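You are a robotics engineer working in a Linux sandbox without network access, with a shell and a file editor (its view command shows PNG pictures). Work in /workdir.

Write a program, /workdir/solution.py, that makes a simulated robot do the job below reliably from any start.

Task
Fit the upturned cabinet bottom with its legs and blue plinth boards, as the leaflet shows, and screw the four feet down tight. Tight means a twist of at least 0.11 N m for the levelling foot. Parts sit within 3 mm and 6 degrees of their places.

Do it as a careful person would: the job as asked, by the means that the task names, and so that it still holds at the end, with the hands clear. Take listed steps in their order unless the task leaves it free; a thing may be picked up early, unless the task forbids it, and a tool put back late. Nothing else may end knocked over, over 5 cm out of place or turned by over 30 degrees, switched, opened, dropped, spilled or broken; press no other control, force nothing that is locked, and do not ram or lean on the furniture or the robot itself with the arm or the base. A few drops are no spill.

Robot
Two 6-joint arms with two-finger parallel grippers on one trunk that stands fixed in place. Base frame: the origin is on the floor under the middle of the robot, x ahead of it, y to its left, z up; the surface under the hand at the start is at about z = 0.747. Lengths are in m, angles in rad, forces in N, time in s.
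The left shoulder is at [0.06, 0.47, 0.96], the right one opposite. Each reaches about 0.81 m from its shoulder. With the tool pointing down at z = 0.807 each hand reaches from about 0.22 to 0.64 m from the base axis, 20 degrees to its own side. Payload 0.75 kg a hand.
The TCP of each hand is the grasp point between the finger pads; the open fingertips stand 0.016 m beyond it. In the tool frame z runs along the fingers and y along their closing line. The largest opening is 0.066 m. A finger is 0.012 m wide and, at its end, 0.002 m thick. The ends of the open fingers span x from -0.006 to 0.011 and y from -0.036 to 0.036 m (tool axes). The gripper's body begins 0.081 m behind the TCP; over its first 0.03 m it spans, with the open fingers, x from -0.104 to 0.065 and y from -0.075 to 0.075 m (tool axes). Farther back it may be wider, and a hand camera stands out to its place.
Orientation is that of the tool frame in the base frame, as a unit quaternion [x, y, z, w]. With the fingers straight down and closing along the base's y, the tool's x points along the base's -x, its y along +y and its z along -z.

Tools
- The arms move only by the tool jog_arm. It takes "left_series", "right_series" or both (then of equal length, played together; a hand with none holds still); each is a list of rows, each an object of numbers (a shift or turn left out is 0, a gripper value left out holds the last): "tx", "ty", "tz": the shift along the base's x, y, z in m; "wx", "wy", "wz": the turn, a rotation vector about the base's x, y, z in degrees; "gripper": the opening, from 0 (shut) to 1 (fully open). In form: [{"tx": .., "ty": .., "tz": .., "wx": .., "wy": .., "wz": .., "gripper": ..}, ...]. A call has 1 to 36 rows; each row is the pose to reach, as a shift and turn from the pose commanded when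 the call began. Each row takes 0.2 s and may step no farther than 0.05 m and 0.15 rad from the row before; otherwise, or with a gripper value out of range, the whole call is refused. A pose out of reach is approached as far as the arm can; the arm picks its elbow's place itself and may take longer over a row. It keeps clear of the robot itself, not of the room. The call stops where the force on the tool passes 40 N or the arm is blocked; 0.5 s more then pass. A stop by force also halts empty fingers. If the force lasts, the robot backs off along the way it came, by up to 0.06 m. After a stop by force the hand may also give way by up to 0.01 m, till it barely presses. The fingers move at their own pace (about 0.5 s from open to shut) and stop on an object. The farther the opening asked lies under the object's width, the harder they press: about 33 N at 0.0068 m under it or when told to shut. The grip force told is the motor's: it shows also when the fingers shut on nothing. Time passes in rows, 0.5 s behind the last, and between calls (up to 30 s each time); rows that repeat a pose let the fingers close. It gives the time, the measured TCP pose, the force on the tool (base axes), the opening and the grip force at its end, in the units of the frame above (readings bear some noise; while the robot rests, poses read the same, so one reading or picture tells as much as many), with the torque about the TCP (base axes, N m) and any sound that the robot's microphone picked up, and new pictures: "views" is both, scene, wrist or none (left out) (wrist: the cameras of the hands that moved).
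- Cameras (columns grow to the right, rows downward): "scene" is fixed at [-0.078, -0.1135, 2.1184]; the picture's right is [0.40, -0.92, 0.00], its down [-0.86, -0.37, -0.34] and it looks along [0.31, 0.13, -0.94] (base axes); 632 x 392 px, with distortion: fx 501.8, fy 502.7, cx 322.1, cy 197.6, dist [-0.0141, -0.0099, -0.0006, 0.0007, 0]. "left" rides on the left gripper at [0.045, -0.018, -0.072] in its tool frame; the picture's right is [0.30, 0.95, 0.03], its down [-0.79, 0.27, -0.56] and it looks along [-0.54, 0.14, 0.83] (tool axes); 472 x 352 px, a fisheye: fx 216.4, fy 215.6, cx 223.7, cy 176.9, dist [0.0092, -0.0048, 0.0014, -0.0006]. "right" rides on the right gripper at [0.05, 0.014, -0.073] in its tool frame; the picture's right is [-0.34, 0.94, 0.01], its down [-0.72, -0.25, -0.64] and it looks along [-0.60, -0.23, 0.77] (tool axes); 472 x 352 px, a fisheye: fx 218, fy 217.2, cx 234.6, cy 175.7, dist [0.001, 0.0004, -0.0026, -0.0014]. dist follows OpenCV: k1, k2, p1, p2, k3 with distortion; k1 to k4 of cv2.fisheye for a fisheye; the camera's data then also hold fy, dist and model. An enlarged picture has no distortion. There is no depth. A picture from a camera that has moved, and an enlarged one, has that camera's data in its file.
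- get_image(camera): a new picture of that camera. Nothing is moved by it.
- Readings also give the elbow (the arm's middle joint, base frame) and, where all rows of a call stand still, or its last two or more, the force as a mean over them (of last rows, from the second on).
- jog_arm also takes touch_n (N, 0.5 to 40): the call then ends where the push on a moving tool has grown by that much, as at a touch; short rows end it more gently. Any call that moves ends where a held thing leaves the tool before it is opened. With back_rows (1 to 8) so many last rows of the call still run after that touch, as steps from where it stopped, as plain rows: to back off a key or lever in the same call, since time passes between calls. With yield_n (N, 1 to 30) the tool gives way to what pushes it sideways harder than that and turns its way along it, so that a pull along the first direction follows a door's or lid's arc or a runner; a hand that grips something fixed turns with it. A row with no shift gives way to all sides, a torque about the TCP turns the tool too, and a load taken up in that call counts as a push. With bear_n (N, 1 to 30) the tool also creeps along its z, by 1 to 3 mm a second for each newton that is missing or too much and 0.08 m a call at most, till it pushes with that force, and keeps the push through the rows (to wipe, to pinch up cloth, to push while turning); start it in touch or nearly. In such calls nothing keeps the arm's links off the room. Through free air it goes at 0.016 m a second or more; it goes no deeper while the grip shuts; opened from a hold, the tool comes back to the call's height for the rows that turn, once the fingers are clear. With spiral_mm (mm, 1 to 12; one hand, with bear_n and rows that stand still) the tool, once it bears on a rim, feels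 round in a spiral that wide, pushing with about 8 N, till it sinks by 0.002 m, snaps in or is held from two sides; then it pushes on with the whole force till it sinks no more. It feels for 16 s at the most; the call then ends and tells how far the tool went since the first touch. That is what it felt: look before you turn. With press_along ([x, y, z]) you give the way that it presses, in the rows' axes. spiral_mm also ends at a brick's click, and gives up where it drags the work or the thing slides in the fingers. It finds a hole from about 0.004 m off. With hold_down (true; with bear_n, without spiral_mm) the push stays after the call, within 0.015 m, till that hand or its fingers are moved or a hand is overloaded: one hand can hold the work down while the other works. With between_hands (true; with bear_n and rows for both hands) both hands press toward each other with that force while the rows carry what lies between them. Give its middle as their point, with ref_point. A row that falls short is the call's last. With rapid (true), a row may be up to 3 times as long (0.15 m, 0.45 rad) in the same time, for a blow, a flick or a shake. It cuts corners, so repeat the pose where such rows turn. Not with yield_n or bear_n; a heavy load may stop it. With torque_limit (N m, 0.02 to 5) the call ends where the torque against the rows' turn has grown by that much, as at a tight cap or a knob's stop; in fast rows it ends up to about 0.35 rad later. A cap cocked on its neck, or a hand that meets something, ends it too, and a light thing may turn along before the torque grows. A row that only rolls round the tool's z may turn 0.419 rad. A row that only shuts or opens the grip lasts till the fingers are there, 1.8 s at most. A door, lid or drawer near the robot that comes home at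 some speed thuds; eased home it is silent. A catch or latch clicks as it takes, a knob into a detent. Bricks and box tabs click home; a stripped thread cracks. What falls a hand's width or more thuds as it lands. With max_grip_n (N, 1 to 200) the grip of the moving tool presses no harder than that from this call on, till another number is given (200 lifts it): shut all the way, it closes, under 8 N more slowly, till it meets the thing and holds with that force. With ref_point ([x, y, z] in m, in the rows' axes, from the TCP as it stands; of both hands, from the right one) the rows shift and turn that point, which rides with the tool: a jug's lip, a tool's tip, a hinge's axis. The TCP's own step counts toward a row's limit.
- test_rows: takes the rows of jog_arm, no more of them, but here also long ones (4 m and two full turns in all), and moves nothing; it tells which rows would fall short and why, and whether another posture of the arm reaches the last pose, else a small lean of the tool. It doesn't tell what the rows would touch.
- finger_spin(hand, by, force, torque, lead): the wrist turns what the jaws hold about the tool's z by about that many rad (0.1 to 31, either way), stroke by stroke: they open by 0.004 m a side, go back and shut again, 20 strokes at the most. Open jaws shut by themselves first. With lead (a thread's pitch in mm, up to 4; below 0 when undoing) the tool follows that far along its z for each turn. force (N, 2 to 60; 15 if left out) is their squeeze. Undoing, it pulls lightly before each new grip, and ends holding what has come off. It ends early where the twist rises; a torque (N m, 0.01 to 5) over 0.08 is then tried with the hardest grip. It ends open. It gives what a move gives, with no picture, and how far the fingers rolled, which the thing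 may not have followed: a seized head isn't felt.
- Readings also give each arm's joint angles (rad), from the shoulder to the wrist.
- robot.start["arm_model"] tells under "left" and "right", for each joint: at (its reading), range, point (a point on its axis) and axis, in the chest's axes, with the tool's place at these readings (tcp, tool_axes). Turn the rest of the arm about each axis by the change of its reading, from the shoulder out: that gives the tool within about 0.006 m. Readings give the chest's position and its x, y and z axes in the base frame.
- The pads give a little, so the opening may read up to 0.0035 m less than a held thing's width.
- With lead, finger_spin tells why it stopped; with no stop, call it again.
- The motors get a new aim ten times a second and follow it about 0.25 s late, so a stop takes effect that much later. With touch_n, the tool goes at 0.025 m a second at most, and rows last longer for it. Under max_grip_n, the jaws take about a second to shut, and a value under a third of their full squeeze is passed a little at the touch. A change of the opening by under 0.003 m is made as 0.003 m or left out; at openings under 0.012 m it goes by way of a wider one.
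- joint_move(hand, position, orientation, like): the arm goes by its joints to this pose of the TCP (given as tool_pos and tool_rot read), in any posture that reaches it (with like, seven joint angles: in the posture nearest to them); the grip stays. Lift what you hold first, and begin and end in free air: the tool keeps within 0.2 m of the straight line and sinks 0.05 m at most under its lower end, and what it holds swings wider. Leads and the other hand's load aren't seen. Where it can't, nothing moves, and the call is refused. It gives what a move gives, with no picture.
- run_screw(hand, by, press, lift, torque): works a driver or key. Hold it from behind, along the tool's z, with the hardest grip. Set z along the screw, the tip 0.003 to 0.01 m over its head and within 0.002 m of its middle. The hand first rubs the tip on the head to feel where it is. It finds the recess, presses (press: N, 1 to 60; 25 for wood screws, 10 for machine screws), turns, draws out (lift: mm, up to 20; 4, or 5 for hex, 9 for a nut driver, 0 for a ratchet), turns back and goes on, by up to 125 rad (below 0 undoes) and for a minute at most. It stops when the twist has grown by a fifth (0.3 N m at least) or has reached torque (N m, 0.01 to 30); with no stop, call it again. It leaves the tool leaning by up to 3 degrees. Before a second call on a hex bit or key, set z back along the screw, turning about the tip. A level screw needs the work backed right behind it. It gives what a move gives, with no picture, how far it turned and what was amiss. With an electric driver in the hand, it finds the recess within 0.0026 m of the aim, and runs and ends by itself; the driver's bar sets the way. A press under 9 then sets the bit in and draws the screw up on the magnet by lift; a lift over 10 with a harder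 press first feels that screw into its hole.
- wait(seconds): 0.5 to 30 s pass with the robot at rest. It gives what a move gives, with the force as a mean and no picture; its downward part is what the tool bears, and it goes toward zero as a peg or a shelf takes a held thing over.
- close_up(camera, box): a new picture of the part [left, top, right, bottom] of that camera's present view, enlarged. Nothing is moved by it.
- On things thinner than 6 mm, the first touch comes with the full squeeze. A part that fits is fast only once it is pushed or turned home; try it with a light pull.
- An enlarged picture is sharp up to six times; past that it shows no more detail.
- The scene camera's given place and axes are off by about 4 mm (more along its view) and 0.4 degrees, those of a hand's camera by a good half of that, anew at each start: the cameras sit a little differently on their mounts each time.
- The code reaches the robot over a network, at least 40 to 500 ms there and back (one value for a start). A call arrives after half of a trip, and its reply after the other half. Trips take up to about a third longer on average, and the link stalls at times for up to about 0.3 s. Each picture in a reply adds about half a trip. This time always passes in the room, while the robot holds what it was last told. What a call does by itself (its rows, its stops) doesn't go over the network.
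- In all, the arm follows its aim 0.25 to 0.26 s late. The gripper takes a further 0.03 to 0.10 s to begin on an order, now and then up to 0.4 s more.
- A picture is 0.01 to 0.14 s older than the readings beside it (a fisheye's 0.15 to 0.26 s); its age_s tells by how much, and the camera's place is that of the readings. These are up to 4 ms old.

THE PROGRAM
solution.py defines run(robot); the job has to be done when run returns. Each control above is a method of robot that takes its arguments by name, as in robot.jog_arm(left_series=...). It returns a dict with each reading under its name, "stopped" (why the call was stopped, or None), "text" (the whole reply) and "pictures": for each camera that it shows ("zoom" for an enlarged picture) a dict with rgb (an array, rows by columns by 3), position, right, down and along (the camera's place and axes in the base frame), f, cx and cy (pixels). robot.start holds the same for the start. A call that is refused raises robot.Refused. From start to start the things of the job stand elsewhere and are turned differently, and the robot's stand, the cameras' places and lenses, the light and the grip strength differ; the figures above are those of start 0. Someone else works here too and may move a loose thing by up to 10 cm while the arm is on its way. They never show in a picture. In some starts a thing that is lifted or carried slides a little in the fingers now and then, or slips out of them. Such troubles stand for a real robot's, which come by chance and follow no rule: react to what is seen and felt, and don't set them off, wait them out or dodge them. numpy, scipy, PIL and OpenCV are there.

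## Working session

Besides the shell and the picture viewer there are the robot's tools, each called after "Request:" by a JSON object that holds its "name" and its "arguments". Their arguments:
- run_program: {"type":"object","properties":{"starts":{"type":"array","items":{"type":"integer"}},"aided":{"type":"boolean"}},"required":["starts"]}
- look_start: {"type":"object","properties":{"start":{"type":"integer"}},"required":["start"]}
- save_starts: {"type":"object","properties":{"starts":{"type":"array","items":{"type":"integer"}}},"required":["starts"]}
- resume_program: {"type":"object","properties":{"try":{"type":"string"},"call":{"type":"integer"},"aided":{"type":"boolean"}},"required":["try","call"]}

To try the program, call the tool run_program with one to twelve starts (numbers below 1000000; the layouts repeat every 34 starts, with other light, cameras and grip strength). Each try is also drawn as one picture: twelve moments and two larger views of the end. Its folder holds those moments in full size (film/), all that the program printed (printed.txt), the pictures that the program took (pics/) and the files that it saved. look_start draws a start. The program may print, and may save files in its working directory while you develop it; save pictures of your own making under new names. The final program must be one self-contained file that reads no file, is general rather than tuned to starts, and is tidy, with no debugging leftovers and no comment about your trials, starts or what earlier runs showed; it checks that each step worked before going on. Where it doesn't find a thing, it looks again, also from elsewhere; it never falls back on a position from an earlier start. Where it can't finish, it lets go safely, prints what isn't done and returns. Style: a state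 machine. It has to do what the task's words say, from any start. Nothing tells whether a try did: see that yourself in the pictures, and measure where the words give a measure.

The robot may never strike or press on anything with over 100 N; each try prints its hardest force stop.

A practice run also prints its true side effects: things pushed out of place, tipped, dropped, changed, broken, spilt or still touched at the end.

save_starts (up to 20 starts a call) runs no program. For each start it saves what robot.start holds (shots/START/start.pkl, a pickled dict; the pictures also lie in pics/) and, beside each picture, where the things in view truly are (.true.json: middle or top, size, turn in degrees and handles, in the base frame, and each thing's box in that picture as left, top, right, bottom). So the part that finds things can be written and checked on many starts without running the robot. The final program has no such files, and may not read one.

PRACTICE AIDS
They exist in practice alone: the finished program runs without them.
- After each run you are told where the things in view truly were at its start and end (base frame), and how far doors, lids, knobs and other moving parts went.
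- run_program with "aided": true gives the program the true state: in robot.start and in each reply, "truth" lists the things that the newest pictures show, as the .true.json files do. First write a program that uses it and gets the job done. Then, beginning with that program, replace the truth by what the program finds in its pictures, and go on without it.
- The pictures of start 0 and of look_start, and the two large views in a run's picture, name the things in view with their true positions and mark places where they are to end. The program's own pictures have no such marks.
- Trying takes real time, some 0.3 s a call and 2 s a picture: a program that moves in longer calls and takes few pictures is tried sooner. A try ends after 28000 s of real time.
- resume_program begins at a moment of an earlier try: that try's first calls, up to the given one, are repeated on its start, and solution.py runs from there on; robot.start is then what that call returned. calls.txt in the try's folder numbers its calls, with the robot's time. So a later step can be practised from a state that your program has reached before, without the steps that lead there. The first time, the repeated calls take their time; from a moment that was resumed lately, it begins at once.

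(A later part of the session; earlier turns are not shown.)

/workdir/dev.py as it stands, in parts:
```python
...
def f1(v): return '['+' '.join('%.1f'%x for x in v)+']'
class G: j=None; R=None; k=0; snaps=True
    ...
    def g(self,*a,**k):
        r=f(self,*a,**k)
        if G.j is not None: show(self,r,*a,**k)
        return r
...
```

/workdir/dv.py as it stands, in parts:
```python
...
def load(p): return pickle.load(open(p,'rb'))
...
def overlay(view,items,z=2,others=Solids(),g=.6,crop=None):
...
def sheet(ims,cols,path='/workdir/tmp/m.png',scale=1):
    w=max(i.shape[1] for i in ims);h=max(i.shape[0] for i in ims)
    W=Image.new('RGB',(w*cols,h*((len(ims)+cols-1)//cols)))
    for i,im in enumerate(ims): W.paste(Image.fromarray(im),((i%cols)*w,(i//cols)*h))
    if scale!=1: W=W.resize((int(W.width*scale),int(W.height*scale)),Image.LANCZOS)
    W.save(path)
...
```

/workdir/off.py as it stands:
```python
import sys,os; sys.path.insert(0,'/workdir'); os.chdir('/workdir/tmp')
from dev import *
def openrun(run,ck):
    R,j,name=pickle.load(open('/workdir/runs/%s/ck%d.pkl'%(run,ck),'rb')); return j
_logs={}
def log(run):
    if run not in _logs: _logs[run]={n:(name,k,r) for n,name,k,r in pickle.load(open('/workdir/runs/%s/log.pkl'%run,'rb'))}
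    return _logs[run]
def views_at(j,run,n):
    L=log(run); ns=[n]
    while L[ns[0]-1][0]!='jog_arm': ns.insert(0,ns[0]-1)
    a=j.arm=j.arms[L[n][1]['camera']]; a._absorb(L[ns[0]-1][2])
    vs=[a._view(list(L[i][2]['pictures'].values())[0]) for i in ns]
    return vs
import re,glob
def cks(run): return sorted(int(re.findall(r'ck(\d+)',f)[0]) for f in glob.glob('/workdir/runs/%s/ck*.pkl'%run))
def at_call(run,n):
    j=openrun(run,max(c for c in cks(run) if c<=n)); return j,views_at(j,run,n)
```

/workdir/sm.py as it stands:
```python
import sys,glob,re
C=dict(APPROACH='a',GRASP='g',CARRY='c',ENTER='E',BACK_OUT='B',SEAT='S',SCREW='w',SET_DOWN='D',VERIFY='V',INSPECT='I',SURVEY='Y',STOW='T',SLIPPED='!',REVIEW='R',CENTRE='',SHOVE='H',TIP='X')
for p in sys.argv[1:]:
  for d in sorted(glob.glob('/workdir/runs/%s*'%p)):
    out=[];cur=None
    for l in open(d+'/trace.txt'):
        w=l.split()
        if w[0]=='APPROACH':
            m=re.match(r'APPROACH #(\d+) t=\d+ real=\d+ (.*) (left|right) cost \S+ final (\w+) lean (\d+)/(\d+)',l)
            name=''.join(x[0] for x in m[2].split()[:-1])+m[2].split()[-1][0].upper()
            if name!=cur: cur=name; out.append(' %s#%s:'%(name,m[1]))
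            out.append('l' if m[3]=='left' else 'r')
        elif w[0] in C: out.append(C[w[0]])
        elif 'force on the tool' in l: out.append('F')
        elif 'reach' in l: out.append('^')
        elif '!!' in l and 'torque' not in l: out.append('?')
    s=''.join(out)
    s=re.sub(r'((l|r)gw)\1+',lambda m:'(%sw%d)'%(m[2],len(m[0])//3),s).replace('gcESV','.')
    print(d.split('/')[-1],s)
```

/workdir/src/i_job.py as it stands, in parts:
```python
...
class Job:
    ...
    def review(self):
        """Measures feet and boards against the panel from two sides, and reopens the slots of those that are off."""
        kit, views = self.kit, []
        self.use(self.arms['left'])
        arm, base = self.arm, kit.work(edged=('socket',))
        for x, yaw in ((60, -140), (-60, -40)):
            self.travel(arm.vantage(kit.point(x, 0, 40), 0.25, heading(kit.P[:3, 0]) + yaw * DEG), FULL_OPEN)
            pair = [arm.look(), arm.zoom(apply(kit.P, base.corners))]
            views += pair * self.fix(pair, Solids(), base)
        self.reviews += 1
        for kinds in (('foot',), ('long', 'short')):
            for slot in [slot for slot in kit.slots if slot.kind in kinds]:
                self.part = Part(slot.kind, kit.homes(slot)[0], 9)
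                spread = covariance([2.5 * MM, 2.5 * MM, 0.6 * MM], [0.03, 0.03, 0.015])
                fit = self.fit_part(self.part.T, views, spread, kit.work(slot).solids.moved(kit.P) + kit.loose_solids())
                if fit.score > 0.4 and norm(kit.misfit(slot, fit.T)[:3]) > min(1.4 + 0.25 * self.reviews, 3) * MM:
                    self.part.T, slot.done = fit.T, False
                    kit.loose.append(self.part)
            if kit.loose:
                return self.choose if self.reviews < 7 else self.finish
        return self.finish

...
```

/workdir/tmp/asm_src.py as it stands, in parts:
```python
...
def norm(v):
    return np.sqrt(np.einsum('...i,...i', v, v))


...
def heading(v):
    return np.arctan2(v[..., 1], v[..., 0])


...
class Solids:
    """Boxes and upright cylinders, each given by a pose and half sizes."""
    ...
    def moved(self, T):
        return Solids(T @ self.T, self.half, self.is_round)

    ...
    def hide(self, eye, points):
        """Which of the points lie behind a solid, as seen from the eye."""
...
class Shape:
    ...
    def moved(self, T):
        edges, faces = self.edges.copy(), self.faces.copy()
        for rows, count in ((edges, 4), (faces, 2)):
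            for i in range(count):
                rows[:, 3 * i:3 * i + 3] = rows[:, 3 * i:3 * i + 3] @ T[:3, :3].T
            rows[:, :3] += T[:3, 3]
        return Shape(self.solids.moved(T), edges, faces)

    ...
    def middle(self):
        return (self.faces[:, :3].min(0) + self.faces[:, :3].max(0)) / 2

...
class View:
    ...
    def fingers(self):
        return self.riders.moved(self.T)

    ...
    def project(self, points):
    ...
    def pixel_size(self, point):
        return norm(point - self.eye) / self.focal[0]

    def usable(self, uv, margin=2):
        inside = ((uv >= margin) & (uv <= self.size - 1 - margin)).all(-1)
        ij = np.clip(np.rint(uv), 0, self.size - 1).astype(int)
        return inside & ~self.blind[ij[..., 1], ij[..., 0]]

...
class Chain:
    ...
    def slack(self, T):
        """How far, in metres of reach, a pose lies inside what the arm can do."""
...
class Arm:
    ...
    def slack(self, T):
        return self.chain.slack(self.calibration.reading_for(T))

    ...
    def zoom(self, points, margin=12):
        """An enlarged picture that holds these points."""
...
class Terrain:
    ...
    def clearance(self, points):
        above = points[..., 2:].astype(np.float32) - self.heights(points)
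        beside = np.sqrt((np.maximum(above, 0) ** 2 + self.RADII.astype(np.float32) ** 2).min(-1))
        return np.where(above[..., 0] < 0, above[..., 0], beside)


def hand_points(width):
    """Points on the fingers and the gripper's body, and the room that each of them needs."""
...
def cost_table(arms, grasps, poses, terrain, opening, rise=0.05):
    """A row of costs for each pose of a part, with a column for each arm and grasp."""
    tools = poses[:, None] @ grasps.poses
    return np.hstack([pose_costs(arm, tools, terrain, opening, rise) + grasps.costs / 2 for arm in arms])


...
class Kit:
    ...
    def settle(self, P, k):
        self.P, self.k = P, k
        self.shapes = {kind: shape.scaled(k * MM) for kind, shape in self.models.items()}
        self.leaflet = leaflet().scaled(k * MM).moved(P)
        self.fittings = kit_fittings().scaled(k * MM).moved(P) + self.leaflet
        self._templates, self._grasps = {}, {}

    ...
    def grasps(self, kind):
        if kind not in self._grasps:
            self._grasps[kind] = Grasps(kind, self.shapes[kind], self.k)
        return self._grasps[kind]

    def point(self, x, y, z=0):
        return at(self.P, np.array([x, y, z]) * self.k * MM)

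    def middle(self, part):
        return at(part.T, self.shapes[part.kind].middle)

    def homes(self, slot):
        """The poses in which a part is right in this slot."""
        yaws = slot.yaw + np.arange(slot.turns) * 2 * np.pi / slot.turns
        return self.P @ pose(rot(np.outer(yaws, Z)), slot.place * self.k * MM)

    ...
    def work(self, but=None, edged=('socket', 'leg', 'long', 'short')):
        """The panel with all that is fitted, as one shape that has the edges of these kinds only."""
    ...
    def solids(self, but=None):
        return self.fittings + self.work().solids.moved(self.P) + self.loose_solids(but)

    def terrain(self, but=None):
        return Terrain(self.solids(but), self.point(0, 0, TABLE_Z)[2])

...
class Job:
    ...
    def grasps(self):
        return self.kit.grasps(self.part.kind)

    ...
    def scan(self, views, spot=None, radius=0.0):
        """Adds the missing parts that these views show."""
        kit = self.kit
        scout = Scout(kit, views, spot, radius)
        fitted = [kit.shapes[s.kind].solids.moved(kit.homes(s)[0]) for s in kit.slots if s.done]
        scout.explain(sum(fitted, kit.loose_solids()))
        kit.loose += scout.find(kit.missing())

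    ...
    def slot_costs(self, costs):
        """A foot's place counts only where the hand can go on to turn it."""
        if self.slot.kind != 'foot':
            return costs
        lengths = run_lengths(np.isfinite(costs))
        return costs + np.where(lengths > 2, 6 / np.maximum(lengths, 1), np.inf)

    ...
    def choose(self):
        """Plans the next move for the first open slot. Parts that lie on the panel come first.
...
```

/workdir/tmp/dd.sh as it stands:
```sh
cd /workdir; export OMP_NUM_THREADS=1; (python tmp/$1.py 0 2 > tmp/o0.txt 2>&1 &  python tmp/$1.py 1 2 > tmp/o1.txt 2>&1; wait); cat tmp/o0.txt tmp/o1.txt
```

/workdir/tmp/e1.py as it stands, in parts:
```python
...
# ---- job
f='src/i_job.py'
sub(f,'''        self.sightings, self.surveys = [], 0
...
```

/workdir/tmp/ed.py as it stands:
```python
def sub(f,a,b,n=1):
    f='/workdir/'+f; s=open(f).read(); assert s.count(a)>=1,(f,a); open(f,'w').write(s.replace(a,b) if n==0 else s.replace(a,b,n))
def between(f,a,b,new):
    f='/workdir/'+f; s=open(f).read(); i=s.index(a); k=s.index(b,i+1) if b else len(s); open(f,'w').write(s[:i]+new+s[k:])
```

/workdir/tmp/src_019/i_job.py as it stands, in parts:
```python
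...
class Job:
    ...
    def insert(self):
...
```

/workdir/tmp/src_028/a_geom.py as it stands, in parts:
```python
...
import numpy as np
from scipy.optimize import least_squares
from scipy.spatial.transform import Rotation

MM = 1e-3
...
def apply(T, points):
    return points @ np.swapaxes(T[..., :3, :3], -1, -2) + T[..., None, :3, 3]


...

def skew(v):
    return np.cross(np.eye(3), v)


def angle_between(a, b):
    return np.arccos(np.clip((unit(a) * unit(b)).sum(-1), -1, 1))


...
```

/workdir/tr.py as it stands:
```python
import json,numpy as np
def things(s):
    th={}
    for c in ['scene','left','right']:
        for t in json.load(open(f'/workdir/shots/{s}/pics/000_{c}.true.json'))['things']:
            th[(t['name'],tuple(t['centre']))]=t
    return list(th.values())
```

```bash
cd /workdir; python sm.py 030; grep -E 'ENTER|opening|press|TRUE|REVIEW|wind' runs/030_start7/trace.txt | cut -c1-200 | head -50; sed -n '/^REVIEW/,$p' runs/030_start7/trace.txt | cut -c1-150 | grep -v -E 'CHOOSE|RELEASE'
```

```text
030_start7  frF#579:lgcEBEwlgw nlF#647:lgcEwlgw nrF#693:rgcEwlgw frF#747:(lw3)V nlF#788:(lw3)V nrF#828:(lw3)VR flF#876:lgV nlF#893:lgVR
ENTER #592 t=1183 real=27 
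    opening [0.3 1.7 0.0 0.0 0.0 0.0]
    press 4 to 8.3 [0.6 -2.0 13.7 -0.3 -0.0 0.0] F [4.7 -3.0 8.2] load 4.5 #603
    press 4 to 6.7 [-0.1 0.5 13.2 0.1 0.2 0.1] F [8.2 -3.5 10.9] load 4.8 #608
ENTER #610 t=1206 real=58 
    opening [-0.1 -0.3 0.0 0.0 0.0 0.0]
    press 4 to 8.3 [1.1 -0.4 13.4 0.2 -0.2 -0.2] F [-7.8 6.0 3.9] load 4.4 #621
    press 4 to 6.4 [0.5 -0.7 7.7 0.0 0.2 -0.0] F [-1.3 1.3 9.3] load 5.4 #630
    wind 2 rows, turned before 0 left [1.0 0.5 0.2 -0.1 -0.0 0.3] F [-9.3 6.5 2.4] M [-0.1  -0.1   0.13] w37.4 h 7.8
    wind 41 rows, turned before 16 left [0.9 1.0 -0.6 -0.1 0.0 0.2] F [7.8 -7.1 2.9] M [0.03 0.06 0.12] w38.5 h 5.3
ENTER #661 t=1288 real=165 
    opening [-0.3 0.7 0.0 0.0 0.0 0.0]
    press 4 to 8.3 [0.7 -0.7 13.9 -0.1 0.2 0.4] F [-0.2 -0.9 9.2] load 5.5 #670
    press 4 to 6.9 [0.5 -0.6 8.3 0.0 -0.1 0.2] F [1.4 -0.7 7.9] load 5.1 #676
    wind 6 rows, turned before 0 left [0.0 0.5 0.6 0.3 -0.2 0.3] F [2.8 -4.4 -1.0] M [0.05 0.01 0.07] w38.2 h 8.5
    wind 41 rows, turned before 48 left [1.0 1.6 0.6 -0.1 -0.2 0.4] F [3.9 -2.0 -0.5] M [-0.12 -0.16  0.14] w38.2 h 5.7
ENTER #707 t=1388 real=292 
    opening [0.0 -0.0 0.0 0.0 0.0 0.0]
    press 4 to 8.3 [1.7 -1.2 13.9 -0.3 -0.1 0.3] F [-1.6 -2.5 7.9] load 4.3 #718
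    press 4 to 6.9 [-0.3 -0.8 8.4 -0.2 0.0 -0.1] F [-4.1 -10.6 3.0] load 4.6 #728
    wind 2 rows, turned before 0 left [1.1 0.2 0.0 0.0 -0.1 -0.1] F [0.0 0.8 1.7] M [-0.16  0.09  0.04] w38.5 h 8.3
    wind 41 rows, turned before 16 left [1.2 0.5 -0.4 0.2 0.2 -0.1] F [6.0 -7.0 2.3] M [ 0.07 -0.01  0.07] w38.2 h 5.8
    wind 41 rows, turned before 343 left [-0.2 0.7 -0.3 -0.2 -0.2 0.3] F [7.8 -8.3 3.3] M [0.1  0.1  0.08] w38.2 h 2.6
    wind 67 rows, turned before 671 left [0.2 -0.5 0.3 -0.3 0.3 62.4] F [0.4 1.4 1.9] M [-0.1  -0.11 -0.07] w37.8 h 0.9
    wind 95 rows, turned before 941 left [0.4 0.9 2.6 -0.1 0.3 -30.9] F [-2.7 1.7 0.8] M [-0.21 -0.11  0.09] w37.4 h 0.9
    TRUE flB(-0.2,-1.3,-0.5) nlB(-0.1,-0.2,-0.5) lsB(1.4,1.1,-0.5) rsB(0.1,1.2,-0.5) flF(0.0,-6.5,0.8)t5 frF(0.3,0.4,-0.2) nlF(-0.2,0.1,3.8) nrF(-0.3,-0.2,3.8)
    wind 41 rows, turned before 375 left [1.3 -0.2 0.7 0.1 -0.5 0.1] F [-1.8 1.7 4.6] M [0.01 0.06 0.12] w38.2 h 3.4
    wind 71 rows, turned before 703 left [2.3 -1.2 1.1 -0.5 0.4 94.7] F [2.3 -1.3 0.8] M [0.14 0.09 0.15] w38.5 h 0.9
    wind 95 rows, turned before 940 left [1.0 0.9 2.6 -0.1 -0.2 -33.1] F [0.0 -0.2 1.7] M [-0.12 -0.04  0.14] w38.5 h 0.7
    TRUE flB(-0.2,-1.6,-0.8) nlB(-0.4,1.2,-0.8) lsB(0.2,-0.5,-0.8) rsB(0.2,-0.1,-0.8) flF(-0.1,-5.2,0.6)t4 frF(0.5,-0.5,-0.4) nlF(-0.1,-0.1,-0.4) nrF(-0.3,5.8,5.6)t5
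    wind 41 rows, turned before 344 left [0.4 -0.3 -1.0 -0.0 0.2 0.2] F [5.6 -7.1 1.0] M [-0.08  0.05  0.13] w38.5 h 3.2
    wind 66 rows, turned before 672 left [0.5 -4.3 0.3 0.2 -0.2 59.2] F [-3.4 2.8 1.7] M [-0.11  0.06  0.  ] w37.8 h 1.0
    wind 95 rows, turned before 941 left [1.7 1.5 2.7 -0.1 0.1 -31.3] F [1.1 0.0 3.2] M [-0.06 -0.06  0.13] w37.8 h 1.4
    TRUE flB(-0.2,-2.0,-1.0) nlB(0.7,-1.2,-1.0) lsB(0.6,-2.3,-1.0) rsB(0.0,0.2,-1.0) frF(0.5,0.5,-0.7) nlF(0.1,-2.6,-0.7)t2 nrF(-0.1,0.8,-0.7)
REVIEW #870 t=1754 real=797 
    TRUE flB(-0.2,-2.0,-1.0) nlB(0.7,-1.2,-1.0) lsB(0.6,-2.3,-1.0) rsB(0.0,0.2,-1.0) flF(0.9,-7.2,0.3)t6 frF(0.5,0.5,-0.7) nlF(0.1,-2.6,-0.7)t2 nrF(-0.1,0.8,-0.7)
    press 3 to 0.0 [-0.4 -0.2 1.6 -0.1 0.0 -0.2] F [2.9 -1.9 6.3] load 4.1 #888
    TRUE flB(-0.1,0.0,-0.3) nlB(1.1,-0.2,-0.3) lsB(1.5,2.0,-0.3) rsB(-0.1,-0.2,-0.3) flF(1.0,-0.4,0.1) frF(0.2,-0.1,0.1) nlF(-0.2,0.1,0.1) nrF(-0.0,0.2,0.1)
    press 3 to 0.0 [-0.2 -0.4 0.4 -0.2 0.1 0.1] F [-4.4 5.2 4.2] load 4.5 #901
    TRUE flB(-0.1,0.0,-0.3) nlB(0.1,-0.0,-0.3) lsB(1.5,2.0,-0.3) rsB(-0.1,-0.2,-0.3) flF(1.0,-0.4,0.1) frF(0.2,-0.1,0.1) nlF(-0.2,0.1,0.1) nrF(-0.0,0.2,0.1)
REVIEW #906 t=1809 real=862 
    TRUE flB(-0.1,0.0,-0.3) nlB(0.1,-0.0,-0.3) lsB(1.5,2.0,-0.3) rsB(-0.1,-0.2,-0.3) flF(1.0,-0.4,0.1) frF(0.2,-0.1,0.1) nlF(-0.2,0.1,0.1) nrF(-0.0,0.2,0.1)
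REVIEW #870 t=1754 real=797 
     see work 0.57 824 [1.1 -0.3 -0.5 -0.0 -0.2 -0.3] #873
     see work 0.59 842 [-0.2 0.2 -0.9 0.1 0.1 -0.1] #876
     see foot 0.59 747 [7.9 2.0 0.5 -0.6 1.5 4.5] #876
     see foot 0.68 758 [0.2 0.5 -0.3 -0.2 0.3 -9.3] #876
     see foot 0.68 598 [3.7 0.3 0.3 -0.5 0.4 11.5] #876
     see foot 0.75 372 [0.2 0.3 0.1 -0.4 -0.0 10.8] #876
    TRUE flB(-0.2,-2.0,-1.0) nlB(0.7,-1.2,-1.0) lsB(0.6,-2.3,-1.0) rsB(0.0,0.2,-1.0) flF(0.9,-7.2,0.3)t6 frF(0.5,0.5,-0.7) nlF(0.1,-2.6,-0.7)t2 nrF(-0
APPROACH #876 t=1770 real=810 far left foot left cost 0.0 final True lean 0/2 at [438.8 239.8 837.4]
     see work 0.53 935 [0.1 -0.2 -0.1 -0.0 -0.1 0.1] #878
     see foot 0.72 157 [0.2 -1.1 2.4 0.3 1.8 9.0] #879
     see foot 0.79 178 [-0.4 0.0 -0.1 0.3 2.1 9.0] #881
GRASP #881 t=1782 real=819 
    grip 0.0 -> 37.4 F [-1.9 0.7 4.2] [-0.9 0.2 -0.7 -0.1 0.2 0.0]
CENTRE #883 t=1786 real=823 
    press 3 to 0.0 [-0.4 -0.2 1.6 -0.1 0.0 -0.2] F [2.9 -1.9 6.3] load 4.1 #888
    centred [-0.4 -0.2 1.6 -0.1 0.0 -0.2] F [2.9 -1.9 6.3]
    grip 48.6 -> 48.6 F [0.0 -0.5 -0.9] 
VERIFY #891 t=1795 real=842 
     see work 0.57 1185 [-0.2 -0.1 0.8 -0.1 0.1 0.0] #893
     see foot 0.76 360 [-0.1 0.5 -0.8 0.0 -0.3 9.3] #893
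    TRUE flB(-0.1,0.0,-0.3) nlB(1.1,-0.2,-0.3) lsB(1.5,2.0,-0.3) rsB(-0.1,-0.2,-0.3) flF(1.0,-0.4,0.1) frF(0.2,-0.1,0.1) nlF(-0.2,0.1,0.1) nrF(-0.0,0.
    misfit [0.2 0.1 0.8 -0.0 -0.2 -0.2] True
APPROACH #893 t=1795 real=844 near left foot left cost 0.0 final True lean 0/1 at [363.9 224.8 837.2]
     see work 0.67 541 [0.2 -0.3 0.6 -0.0 -0.1 0.1] #895
     see foot 0.72 182 [-4.4 -0.4 -0.2 -1.1 -0.9 12.0] #896
     see foot 0.71 182 [0.2 0.0 0.4 1.2 0.2 -13.3] #898
GRASP #898 t=1801 real=849 
    grip 0.0 -> 38.5 F [1.3 -0.9 2.4] [0.5 0.4 0.4 -0.0 -0.2 0.4]
CENTRE #900 t=1804 real=852 
    press 3 to 0.0 [-0.2 -0.4 0.4 -0.2 0.1 0.1] F [-4.4 5.2 4.2] load 4.5 #901
    centred [-0.2 -0.4 0.4 -0.2 0.1 0.1] F [-4.4 5.2 4.2]
    grip 48.6 -> 48.6 F [2.4 -1.9 -0.5] 
VERIFY #904 t=1809 real=860 
     see work 0.64 992 [0.1 -0.4 1.5 -0.1 -0.1 0.2] #906
     see foot 0.72 362 [0.1 0.0 -0.4 -0.1 -0.3 12.2] #906
    TRUE flB(-0.1,0.0,-0.3) nlB(0.1,-0.0,-0.3) lsB(1.5,2.0,-0.3) rsB(-0.1,-0.2,-0.3) flF(1.0,-0.4,0.1) frF(0.2,-0.1,0.1) nlF(-0.2,0.1,0.1) nrF(-0.0,0.
    misfit [0.3 -0.0 -0.1 0.1 -0.5 0.0] True
REVIEW #906 t=1809 real=862 
     see work 0.61 832 [0.7 -0.2 -0.9 -0.0 -0.1 -0.1] #910
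     see work 0.60 836 [0.0 0.5 -1.3 0.1 0.0 -0.0] #913
     see foot 0.73 764 [-0.0 0.4 0.1 -0.5 0.3 8.1] #913
     see foot 0.69 756 [0.3 0.4 0.1 -0.2 0.3 -8.9] #913
     see foot 0.67 568 [0.1 0.0 0.2 -0.3 0.1 11.7] #913
     see foot 0.75 372 [0.2 0.8 0.1 -0.4 -0.1 10.8] #913
     see long 0.66 1349 [0.1 -0.0 -0.1 -0.1 0.1 -0.4] #913
     see long 0.64 578 [-0.2 0.6 0.0 -0.0 -0.0 0.3] #913
     see short 0.77 280 [-1.1 0.4 -0.2 -0.1 -0.0 0.7] #913
     see short 0.82 236 [-0.9 0.1 0.0 -0.1 -0.1 -0.3] #913
    TRUE flB(-0.1,0.0,-0.3) nlB(0.1,-0.0,-0.3) lsB(1.5,2.0,-0.3) rsB(-0.1,-0.2,-0.3) flF(1.0,-0.4,0.1) frF(0.2,-0.1,0.1) nlF(-0.2,0.1,0.1) nrF(-0.0,0.
FINISH #913 t=1828 real=878 
```

```bash
cd /workdir && cat > tmp/q5.py <<'E'
import sys; sys.path.insert(0,'/workdir')
from off import *
ims=[]
for n in (910,913,906):
    j,vs=at_call('030_start7',n); kit=j.kit; v=vs[-1]; j.fix(vs,Solids(),kit.work(edged=('socket',)))
    s=kit.slots[10]; H=kit.homes(s)[0]; print(v.size,v.pixel_size(H[:3,3])*1e3)
    ims.append(cv2.resize(v.rgb,(400,400)))
    for e in (-1,1): ims.append(overlay(v,[(kit.shapes['short'],H)],z=5,others=kit.work(s).solids.moved(kit.P),g=1,crop=(at(H,np.array([e*62,0,69.7])*kit.k*MM),200)))
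sheet(ims,3)
E
python tmp/q5.py
```

```text
[472 472] 0.9712331692372395
[472 472] 1.0899077252479792
[472 472] 0.5430905771439268
```

View /workdir/tmp/m.png

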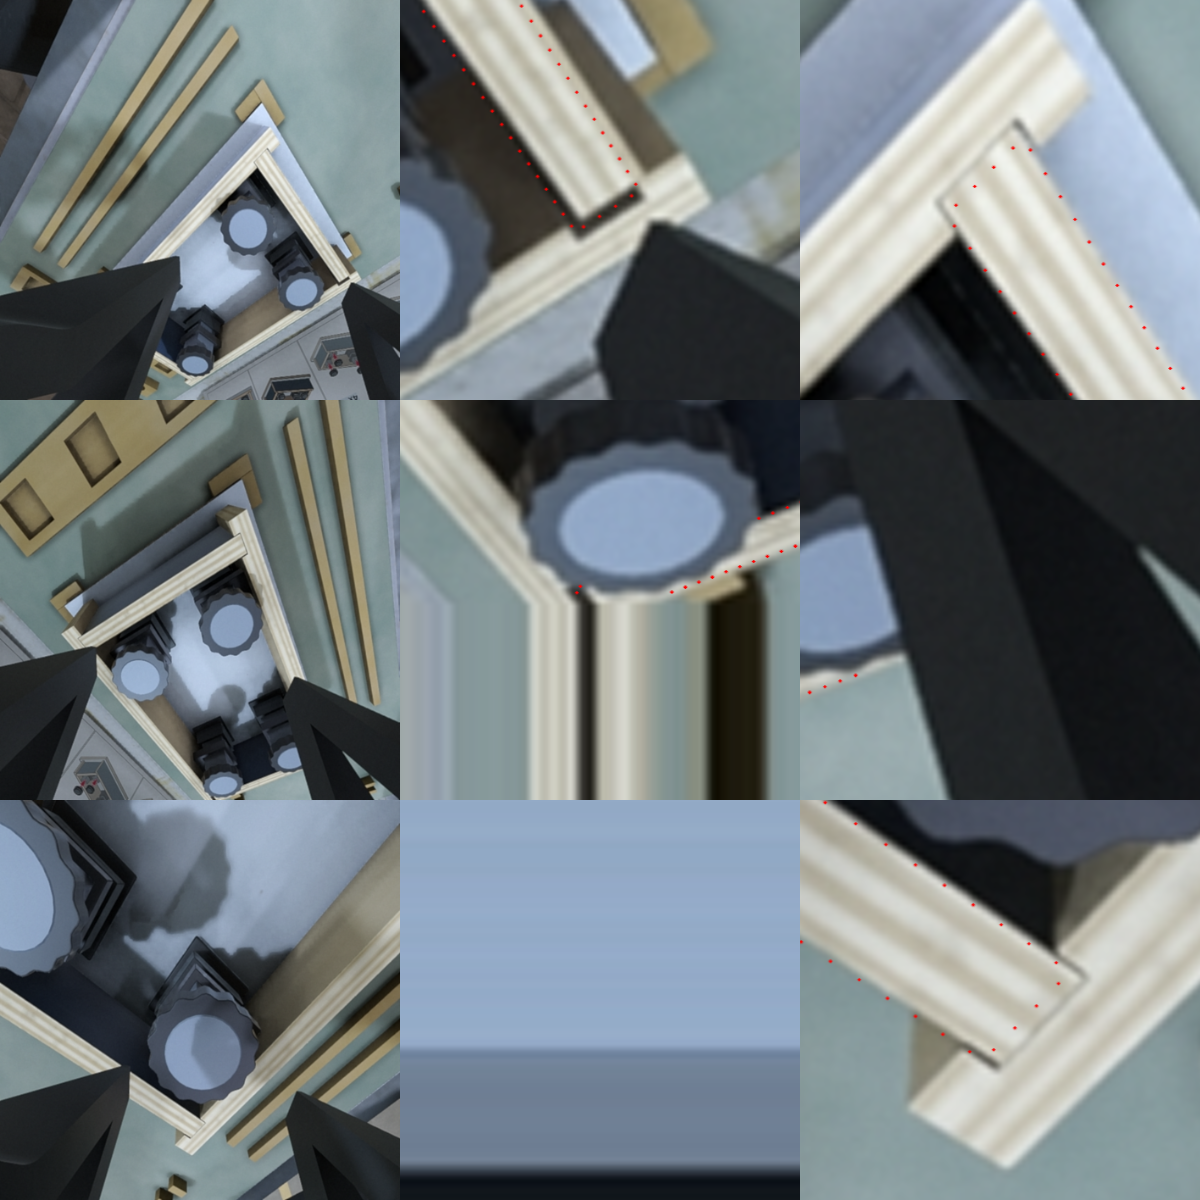

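```bash
cd /workdir && cat > tmp/e2.py <<'E'
from ed import *
f='src/i_job.py'
sub(f,'''        for x, yaw in ((60, -140), (-60, -40)):
''','''        for x, yaw in ((75, -140), (-75, -40)):
''')
sub(f,'arm.zoom(apply(kit.P, base.corners))]','arm.zoom(np.array([kit.point(1.3 * x, y, 70) for y in (-75, 75)]), 30)]')
sub(f,'min(1.4 + 0.25 * self.reviews, 3) * MM','(1.1 + 0.2 * self.reviews) * MM')
sub('src/a_geom.py','from scipy.optimize import least_squares\n','')
between('src/a_geom.py','def skew','def angle_between','')
E
cd tmp && python e2.py && cd .. && cp -r src tmp/src_030 && bash tmp/dd.sh pl2 | sort | cut -c1-230; cat > tmp/q6.py <<'E'
import sys; sys.path.insert(0,'/workdir')
from tr import things
for s in range(40):
    o=['%s t%d %s'%(t['name'].split()[0 if 'board' in t['name'] else 1],t['tilt'],t['centre']) for t in things(s) if t.get('tilt',0)>8 and t['name'] in ('leg socket','square leg','levelling foot','long plinth board','short plinth board')]
    if o: print(s,o)
E
python tmp/q6.py
```

```text
                                                                                          ^^^^^^^^^
                                                                                          ^^^^^^^^^
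             ~~~~~~~~~^^^^^^^^^^^^^
             ~~~~~~~~~^^^^^^^^^^^^^
    moves = [self.plan(part, False) for part in group]
    moves = [self.plan(part, False) for part in group]
    st=j.choose()
    st=j.choose()
    start = cost_table(arms, grasps, part.T[None], terrain, grasps.opening)[0] - (part is self.part)
    start = cost_table(arms, grasps, part.T[None], terrain, grasps.opening)[0] - (part is self.part)
  File "/workdir/tmp/asm_src.py", line 1802, in plan
  File "/workdir/tmp/asm_src.py", line 1802, in plan
  File "/workdir/tmp/asm_src.py", line 1881, in choose
  File "/workdir/tmp/asm_src.py", line 1881, in choose
  File "/workdir/tmp/pl2.py", line 14, in <module>
  File "/workdir/tmp/pl2.py", line 14, in <module>
AttributeError: 'Job' object has no attribute 'part'
AttributeError: 'Job' object has no attribute 'part'
Traceback (most recent call last):
Traceback (most recent call last):
0 ['socket t32 [0.515, 0.449, 0.77]']
2 ['long t43 [0.504, 0.44, 0.769]']
10 ['leg t43 [0.631, 0.075, 0.776]']
13 ['foot t44 [0.439, -0.251, 0.775]']
14 ['leg t90 [0.628, -0.207, 0.759]']
15 ['leg t39 [0.579, -0.146, 0.789]', 'long t45 [0.409, 0.429, 0.778]']
17 ['foot t44 [0.618, -0.07, 0.763]']
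20 ['socket t98 [0.411, 0.373, 0.768]', 'foot t11 [0.378, -0.314, 0.774]']
21 ['socket t30 [0.313, 0.537, 0.766]']
22 ['foot t44 [0.561, -0.143, 0.769]']
24 ['long t43 [0.377, 0.646, 0.757]', 'foot t90 [0.634, -0.034, 0.762]']
29 ['foot t44 [0.367, -0.395, 0.766]']
30 ['foot t180 [0.696, -0.182, 0.769]']
31 ['leg t90 [0.6, -0.045, 0.767]', 'long t43 [0.328, 0.586, 0.77]']
33 ['socket t22 [0.501, 0.451, 0.771]']
34 ['socket t32 [0.515, 0.449, 0.77]']
36 ['long t43 [0.505, 0.439, 0.769]']
```

```bash
cd /workdir && ls runs/01[789]_*/job.pkl runs/01[789]_*/loose.pkl | sed 's/runs.//; s/_start/:/; s/.pkl//' | tr '\n' ' '; cat >> off.py <<'E'
def oldjob(s):
    """survey of an old run, with the present code"""
    d=sorted(glob.glob('/workdir/runs/01[789]_start%d/job.pkl'%s))[-1]; old=load(d)
    class Fake: start=load('/workdir/shots/%d/start.pkl'%(s%34))
    j=Job(Fake); j.kit.settle(old.kit.P,old.kit.k); j.views=old.views; j.surveys=9; j.sightings=old.sightings
    for k,a in j.arms.items():
        c=old.arms[k].calibration; a.calibration.mount,a.calibration.state,a.calibration.spread=c.mount,c.state,c.spread
    c=d.replace('job','loose')
    if os.path.exists(c): j.kit.loose=load(c)
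    else: j.scan(j.views); pickle.dump(j.kit.loose,open(c,'wb'))
    return j
E
cat > tmp/q7.py <<'E'
import sys; sys.path.insert(0,'/workdir')
from off import *
from tr import things
ims=[]
for s in map(int,sys.argv[2:]):
    j=oldjob(s); kit=j.kit
    for t in things(s%34):
        if t.get('tilt',0)>12 and KIND.get(t['name']) in sys.argv[1].split(','):
            c=np.array(t['centre']); kind=KIND[t['name']]
            ps=[p for p in kit.loose if norm(kit.middle(p)-c)<0.04]
            print(s,kind,t['tilt'],f1(at(inv(kit.P),c)/kit.k/MM),[(p.kind,'%.1f t%.0f'%(p.evidence,np.arccos(p.T[2,2])/DEG),f1((kit.middle(p)-c)*1e3)) for p in ps])
            vs=sorted([v for v in j.views if v.usable(v.project(c),10) and not v.fingers.hide(v.eye,c[None])[0]],key=lambda v:norm(v.eye-c))[:2]
            for v in (vs+vs+j.views)[:2]:
                im=overlay(v,[(kit.shapes[p.kind],p.T) for p in ps] if v is vs[-1] else [],z=2 if kind=='long' else 4,g=.8,crop=(c,160)).copy(); cv2.putText(im,str(s),(3,15),0,.6,(255,255,0),2); ims.append(im)
sheet(ims,4)
E
python tmp/q7.py leg,long 10 14 15 31 2 24
```

```text
017:0/job 017:0/loose 017:1/job 017:1/loose 017:2/job 017:2/loose 018:10/job 018:13/job 018:13/loose 018:14/job 018:14/loose 018:21/job 018:21/loose 018:22/job 018:22/loose 018:24/job 018:24/loose 018:29/job 018:29/loose 018:31/job 018:31/loose 018:49/job 018:49/loose 018:51/job 018:51/loose 018:54/job 018:54/loose 018:64/job 018:64/loose Traceback (most recent call last):
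  File "/workdir/tmp/q7.py", line 6, in <module>
    j=oldjob(s); kit=j.kit
  File "/workdir/off.py", line 23, in oldjob
    j=Job(Fake); j.kit.settle(old.kit.P,old.kit.k); j.views=old.views; j.surveys=9; j.sightings=old.sightings
                                                            ^^^^^^^^^
AttributeError: 'Job' object has no attribute 'views'
```

View /workdir/tmp/m.png

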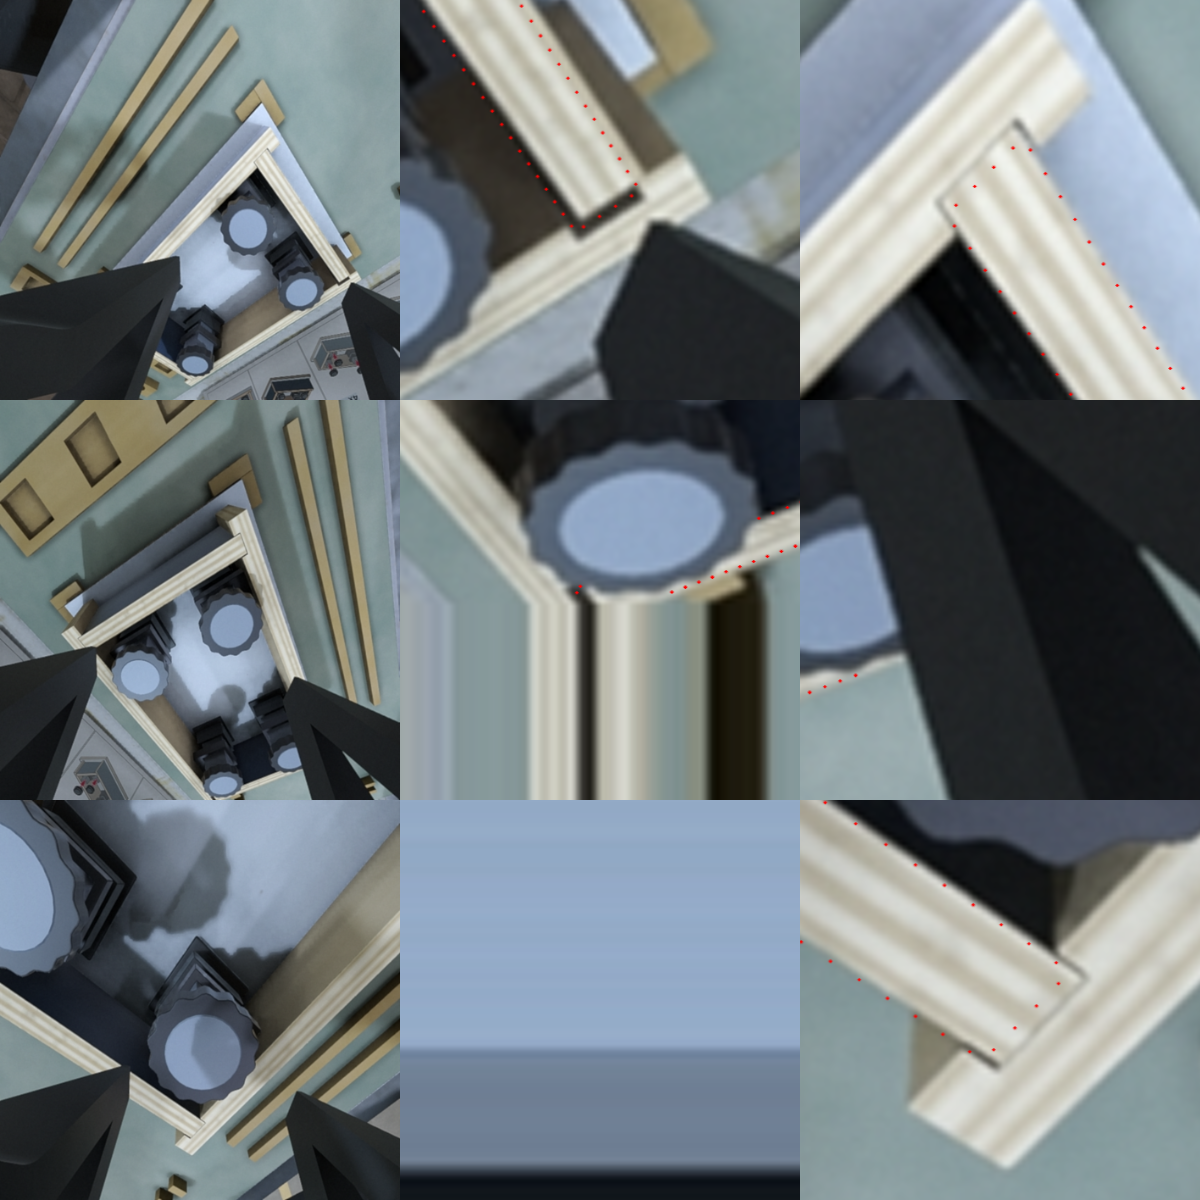

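```bash
cd /workdir && python tmp/q7.py leg,long 14 49 31 2 24
```

```text
14 leg 90 [-264.8 -183.2 -17.3] [('leg', '4.5 t90', '[2.8 3.1 2.7]')]
49 leg 39 [-130.5 -161.5 13.1] []
49 long 45 [457.2 70.6 1.5] [('long', '4.6 t48', '[16.3 -10.0 -4.0]')]
31 leg 90 [-270.1 -185.7 -12.7] [('leg', '5.6 t88', '[2.5 -3.8 -2.7]')]
31 long 43 [437.7 -32.4 -9.5] []
2 long 43 [436.5 37.3 -9.4] [('long', '4.2 t44', '[-1.2 1.6 -1.3]')]
24 long 43 [449.7 45.5 -12.8] []
```

View /workdir/tmp/m.png

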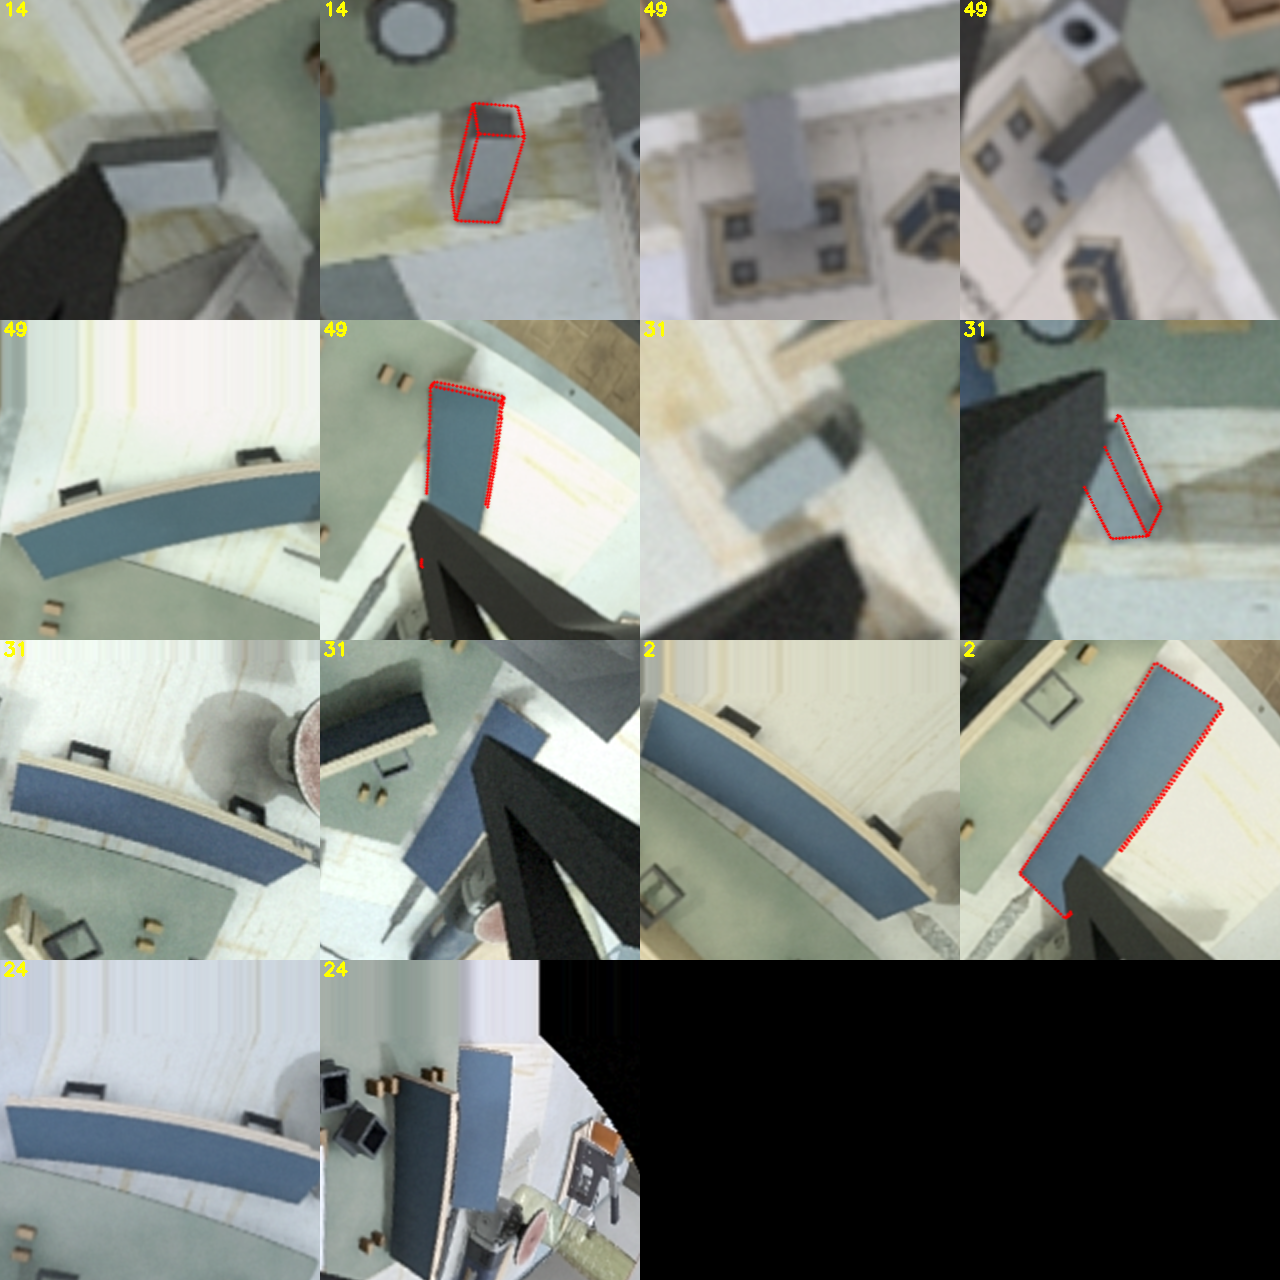

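```bash
cd /workdir && cat > tmp/pl2.py <<'E'
import sys; sys.path.insert(0,'/workdir')
from off import *
cv2.setNumThreads(1)
S=list(map(int,os.environ.get('S','0 1 2 13 14 21 22 24 29 31 49 51 54 64').split()))
for st_ in S[int(sys.argv[1])::int(sys.argv[2])]:
    j=oldjob(st_); kit=j.kit
    t0=time.time(); line=''
    for s in kit.slots:
        st=j.choose()
        if st.__name__=='approach':
            m=j.move
            if m.cost>9 or j.part.T[2,2]<.95: line+=' %s%s%.1f%s'%(s.kind[:2],m.arm.side[0].upper(),m.cost,'' if m.final else '*')+('(t%.0f)'%(np.arccos(j.part.T[2,2])/DEG) if j.part.T[2,2]<.95 else '')
            kit.loose.remove(j.part)
        else:
            line+=' %s-NONE'%s.name; arms=list(j.arms.values()); g=kit.grasps(s.kind)
            for p in [p for p in kit.loose if p.kind==s.kind]:
                t=kit.terrain(p); a=cost_table(arms,g,p.T[None],t,g.opening); e=j.slot_costs(cost_table(arms,g,kit.homes(s),t,g.width+9*MM,s.rise*MM))
                line+='[%s t%.0f ev%.1f start %d/%.1f end %d/%.1f]'%(f1(at(inv(kit.P),kit.middle(p))/kit.k/MM),np.arccos(min(1,p.T[2,2]))/DEG,p.evidence,np.isfinite(a).sum(),a.min(),np.isfinite(e).sum(),e.min())
        s.done=True
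    print(st_,'%.0fs'%(time.time()-t0),line,flush=True)
E
bash tmp/dd.sh pl2 | sort -n | cut -c1-420
```

```text
0 8s  soL0.6(t25) near right leg-NONE
1 21s  loL16.8* shR11.0*
2 22s  near right leg-NONE[[-214.5 134.3 21.8] t134 ev3.1 start 62/0.3 end 504/0.0] loL9.9* loL2.2(t44)
13 23s  loL10.1 right short board-NONE[[-340.3 -57.9 23.8] t177 ev4.2 start 0/inf end 42/0.1] foR3.7(t36)
14 24s  near right leg-NONE[[-261.6 -186.1 -14.6] t90 ev4.5 start 0/inf end 616/0.0]
21 8s  soL0.6(t26)
22 24s  near right leg-NONE[[-126.8 -139.4 20.0] t0 ev6.1 start 0/inf end 356/0.0] loL16.9* foR6.0(t45)
24 14s  near long board-NONE shL2.7(t39) near right foot-NONE[[-303.5 -181.1 -1.2] t114 ev4.5 start 0/inf end 5424/0.4]
29 8s  loL11.7* foR3.8(t37)
31 9s  near right leg-NONE[[-274.5 -187.5 -15.5] t88 ev5.6 start 0/inf end 620/0.0] near long board-NONE
49 10s  near right leg-NONE[[44.3 202.5 12.1] t125 ev2.8 start 115/0.0 end 520/0.0] loL6.4(t48)
51 24s  near right foot-NONE[[-283.5 -162.4 -12.9] t44 ev3.9 start 6/1.1 end 5160/0.4]
54 21s  soL7.9*(t92)
64 32s  near right leg-NONE[[-133.5 -126.3 19.8] t1 ev5.2 start 0/inf end 388/0.1] near right foot-NONE[[-293.9 -216.2 -14.9] t173 ev2.6 start 0/inf end 2808/0.9]
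```

```bash
cd /workdir && cat > tmp/q8.py <<'E'
import sys; sys.path.insert(0,'/workdir')
from off import *
for s,kind,xy in ((22,'leg',(-127,-139)),(64,'leg',(-133,-126)),(14,'leg',(-261,-186)),(31,'leg',(-274,-187)),(24,'foot',(-303,-181)),(51,'foot',(-283,-162)),(64,'foot',(-294,-216))):
    j=oldjob(s); kit=j.kit; p=min((p for p in kit.loose if p.kind==kind),key=lambda p:norm(kit.middle(p)-kit.point(*xy)))
    order=['socket','leg','long','short','foot']; kit.loose=[q for q in kit.loose if q is p or order.index(q.kind)>order.index(kind)]
    g=kit.grasps(kind); t=kit.terrain(p); tools=p.T@g.poses; lean=np.arccos(np.clip(-tools[:,2,2],-1,1))/DEG
    pts,needs=hand_points(g.opening); cl=t.clearance(apply(tools,pts))-needs; room=cl.min(1)
    print(s,kind,f1(kit.middle(p)*1e3),'axis',p.T[:3,2],'panel yaw %.0f'%(heading(kit.P[:3,0])/DEG),'low %.1f'%((apply(p.T,kit.shapes[kind].points)[:,2].min()-kit.point(0,0,TABLE_Z)[2])*1e3),[(q.kind,f1(at(inv(kit.P),kit.middle(q))/kit.k/MM)) for q in kit.loose if q is not p and norm(kit.middle(q)-kit.middle(p))<0.13])
    for a in j.arms.values():
        sl=a.slack(tools); ok=(sl>0)&(lean<80)&(abs(tools[:,2,1])<.8)
        if not ok.any(): print('  ',a.side,'out of reach %.0f'%(sl[lean<80].max()*1e3)); continue
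        for i in sorted(np.flatnonzero(ok),key=lambda i:-room[i])[:2]: print('  ',a.side,ok.sum(),'room %.1f lean %.0f roll %.0f slack %.0f pt'%(room[i]*1e3,lean[i],np.arcsin(tools[i,2,1])/DEG,sl[i]*1e3),f1(pts[cl[i].argmin()]*1e3),'at',f1(at(inv(kit.P)@tools[i],pts[cl[i].argmin()])/kit.k/MM))
E
python tmp/q8.py
```

```text
22 leg [623.8 -10.6 785.6] axis [0. 0. 1.] panel yaw 77 low 11.9 []
   left out of reach -19
   right 16 room 9.1 lean 60 roll 0 slack 2 pt [68.0 16.5 -59.0] at [-134.6 -42.9 14.4]
   right 16 room -2.4 lean 68 roll 0 slack 7 pt [68.0 16.5 -59.0] at [-133.5 -46.8 2.2]
64 leg [623.2 -18.9 795.5] axis [ 0.01 -0.    1.  ] panel yaw 87 low 11.4 []
   left 2 room -12.7 lean 74 roll 0 slack 1 pt [68.0 0.0 -59.0] at [-128.7 -39.9 -8.8]
   left 2 room -48.0 lean 74 roll -0 slack 2 pt [-104.0 7.0 -81.0] at [-134.2 -4.7 -45.6]
   right out of reach -5
14 leg [630.8 -203.9 761.7] axis [ 0.91 -0.41 -0.01] panel yaw 90 low -0.9 [('foot', '[-271.5 -62.7 4.8]')]
   left out of reach -105
   right 48 room -37.6 lean 37 roll 3 slack 44 pt [-2.0 -23.0 16.0] at [-234.4 -180.1 -26.0]
   right 48 room -37.7 lean 30 roll 3 slack 33 pt [-2.0 -23.0 16.0] at [-233.8 -178.9 -26.1]
31 leg [602.5 -48.8 764.3] axis [-0.93 -0.36  0.04] panel yaw 101 low -2.7 [('foot', '[-271.0 -62.2 3.7]')]
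   left out of reach -101
   right 19 room -3.5 lean 43 roll 3 slack 30 pt [35.0 -41.7 -81.0] at [-332.0 -126.6 26.6]
   right 19 room -4.2 lean 20 roll 3 slack 0 pt [27.0 -50.2 -75.0] at [-342.8 -125.6 54.7]
24 foot [640.8 -35.6 767.8] axis [ 0.91 -0.05 -0.4 ] panel yaw 94 low 1.4 []
   left out of reach 5
   right 37 room -1.1 lean 40 roll -37 slack 2 pt [-2.0 29.7 16.0] at [-322.8 -174.7 -27.6]
   right 37 room -1.8 lean 40 roll 37 slack 1 pt [9.5 -29.7 16.0] at [-320.7 -171.7 -28.3]
51 foot [618.6 -77.5 758.3] axis [0.66 0.23 0.72] panel yaw 86 low 0.4 []
   left out of reach -7
   right 44 room 6.2 lean 31 roll -0 slack 14 pt [10.9 32.4 10.0] at [-253.1 -145.0 -11.1]
   right 44 room 5.6 lean 26 roll 10 slack 0 pt [9.5 -29.8 16.0] at [-309.8 -179.1 -20.4]
64 foot [698.7 -173.6 763.1] axis [-0.1   0.05 -0.99] panel yaw 87 low -2.5 []
   left out of reach -115
   right 42 room -3.3 lean 32 roll -3 slack 1 pt [-104.0 -21.0 -81.0] at [-283.9 -65.7 4.1]
   right 42 room -4.3 lean 34 roll -6 slack 5 pt [-2.0 29.9 16.0] at [-320.0 -232.2 -31.0]
```

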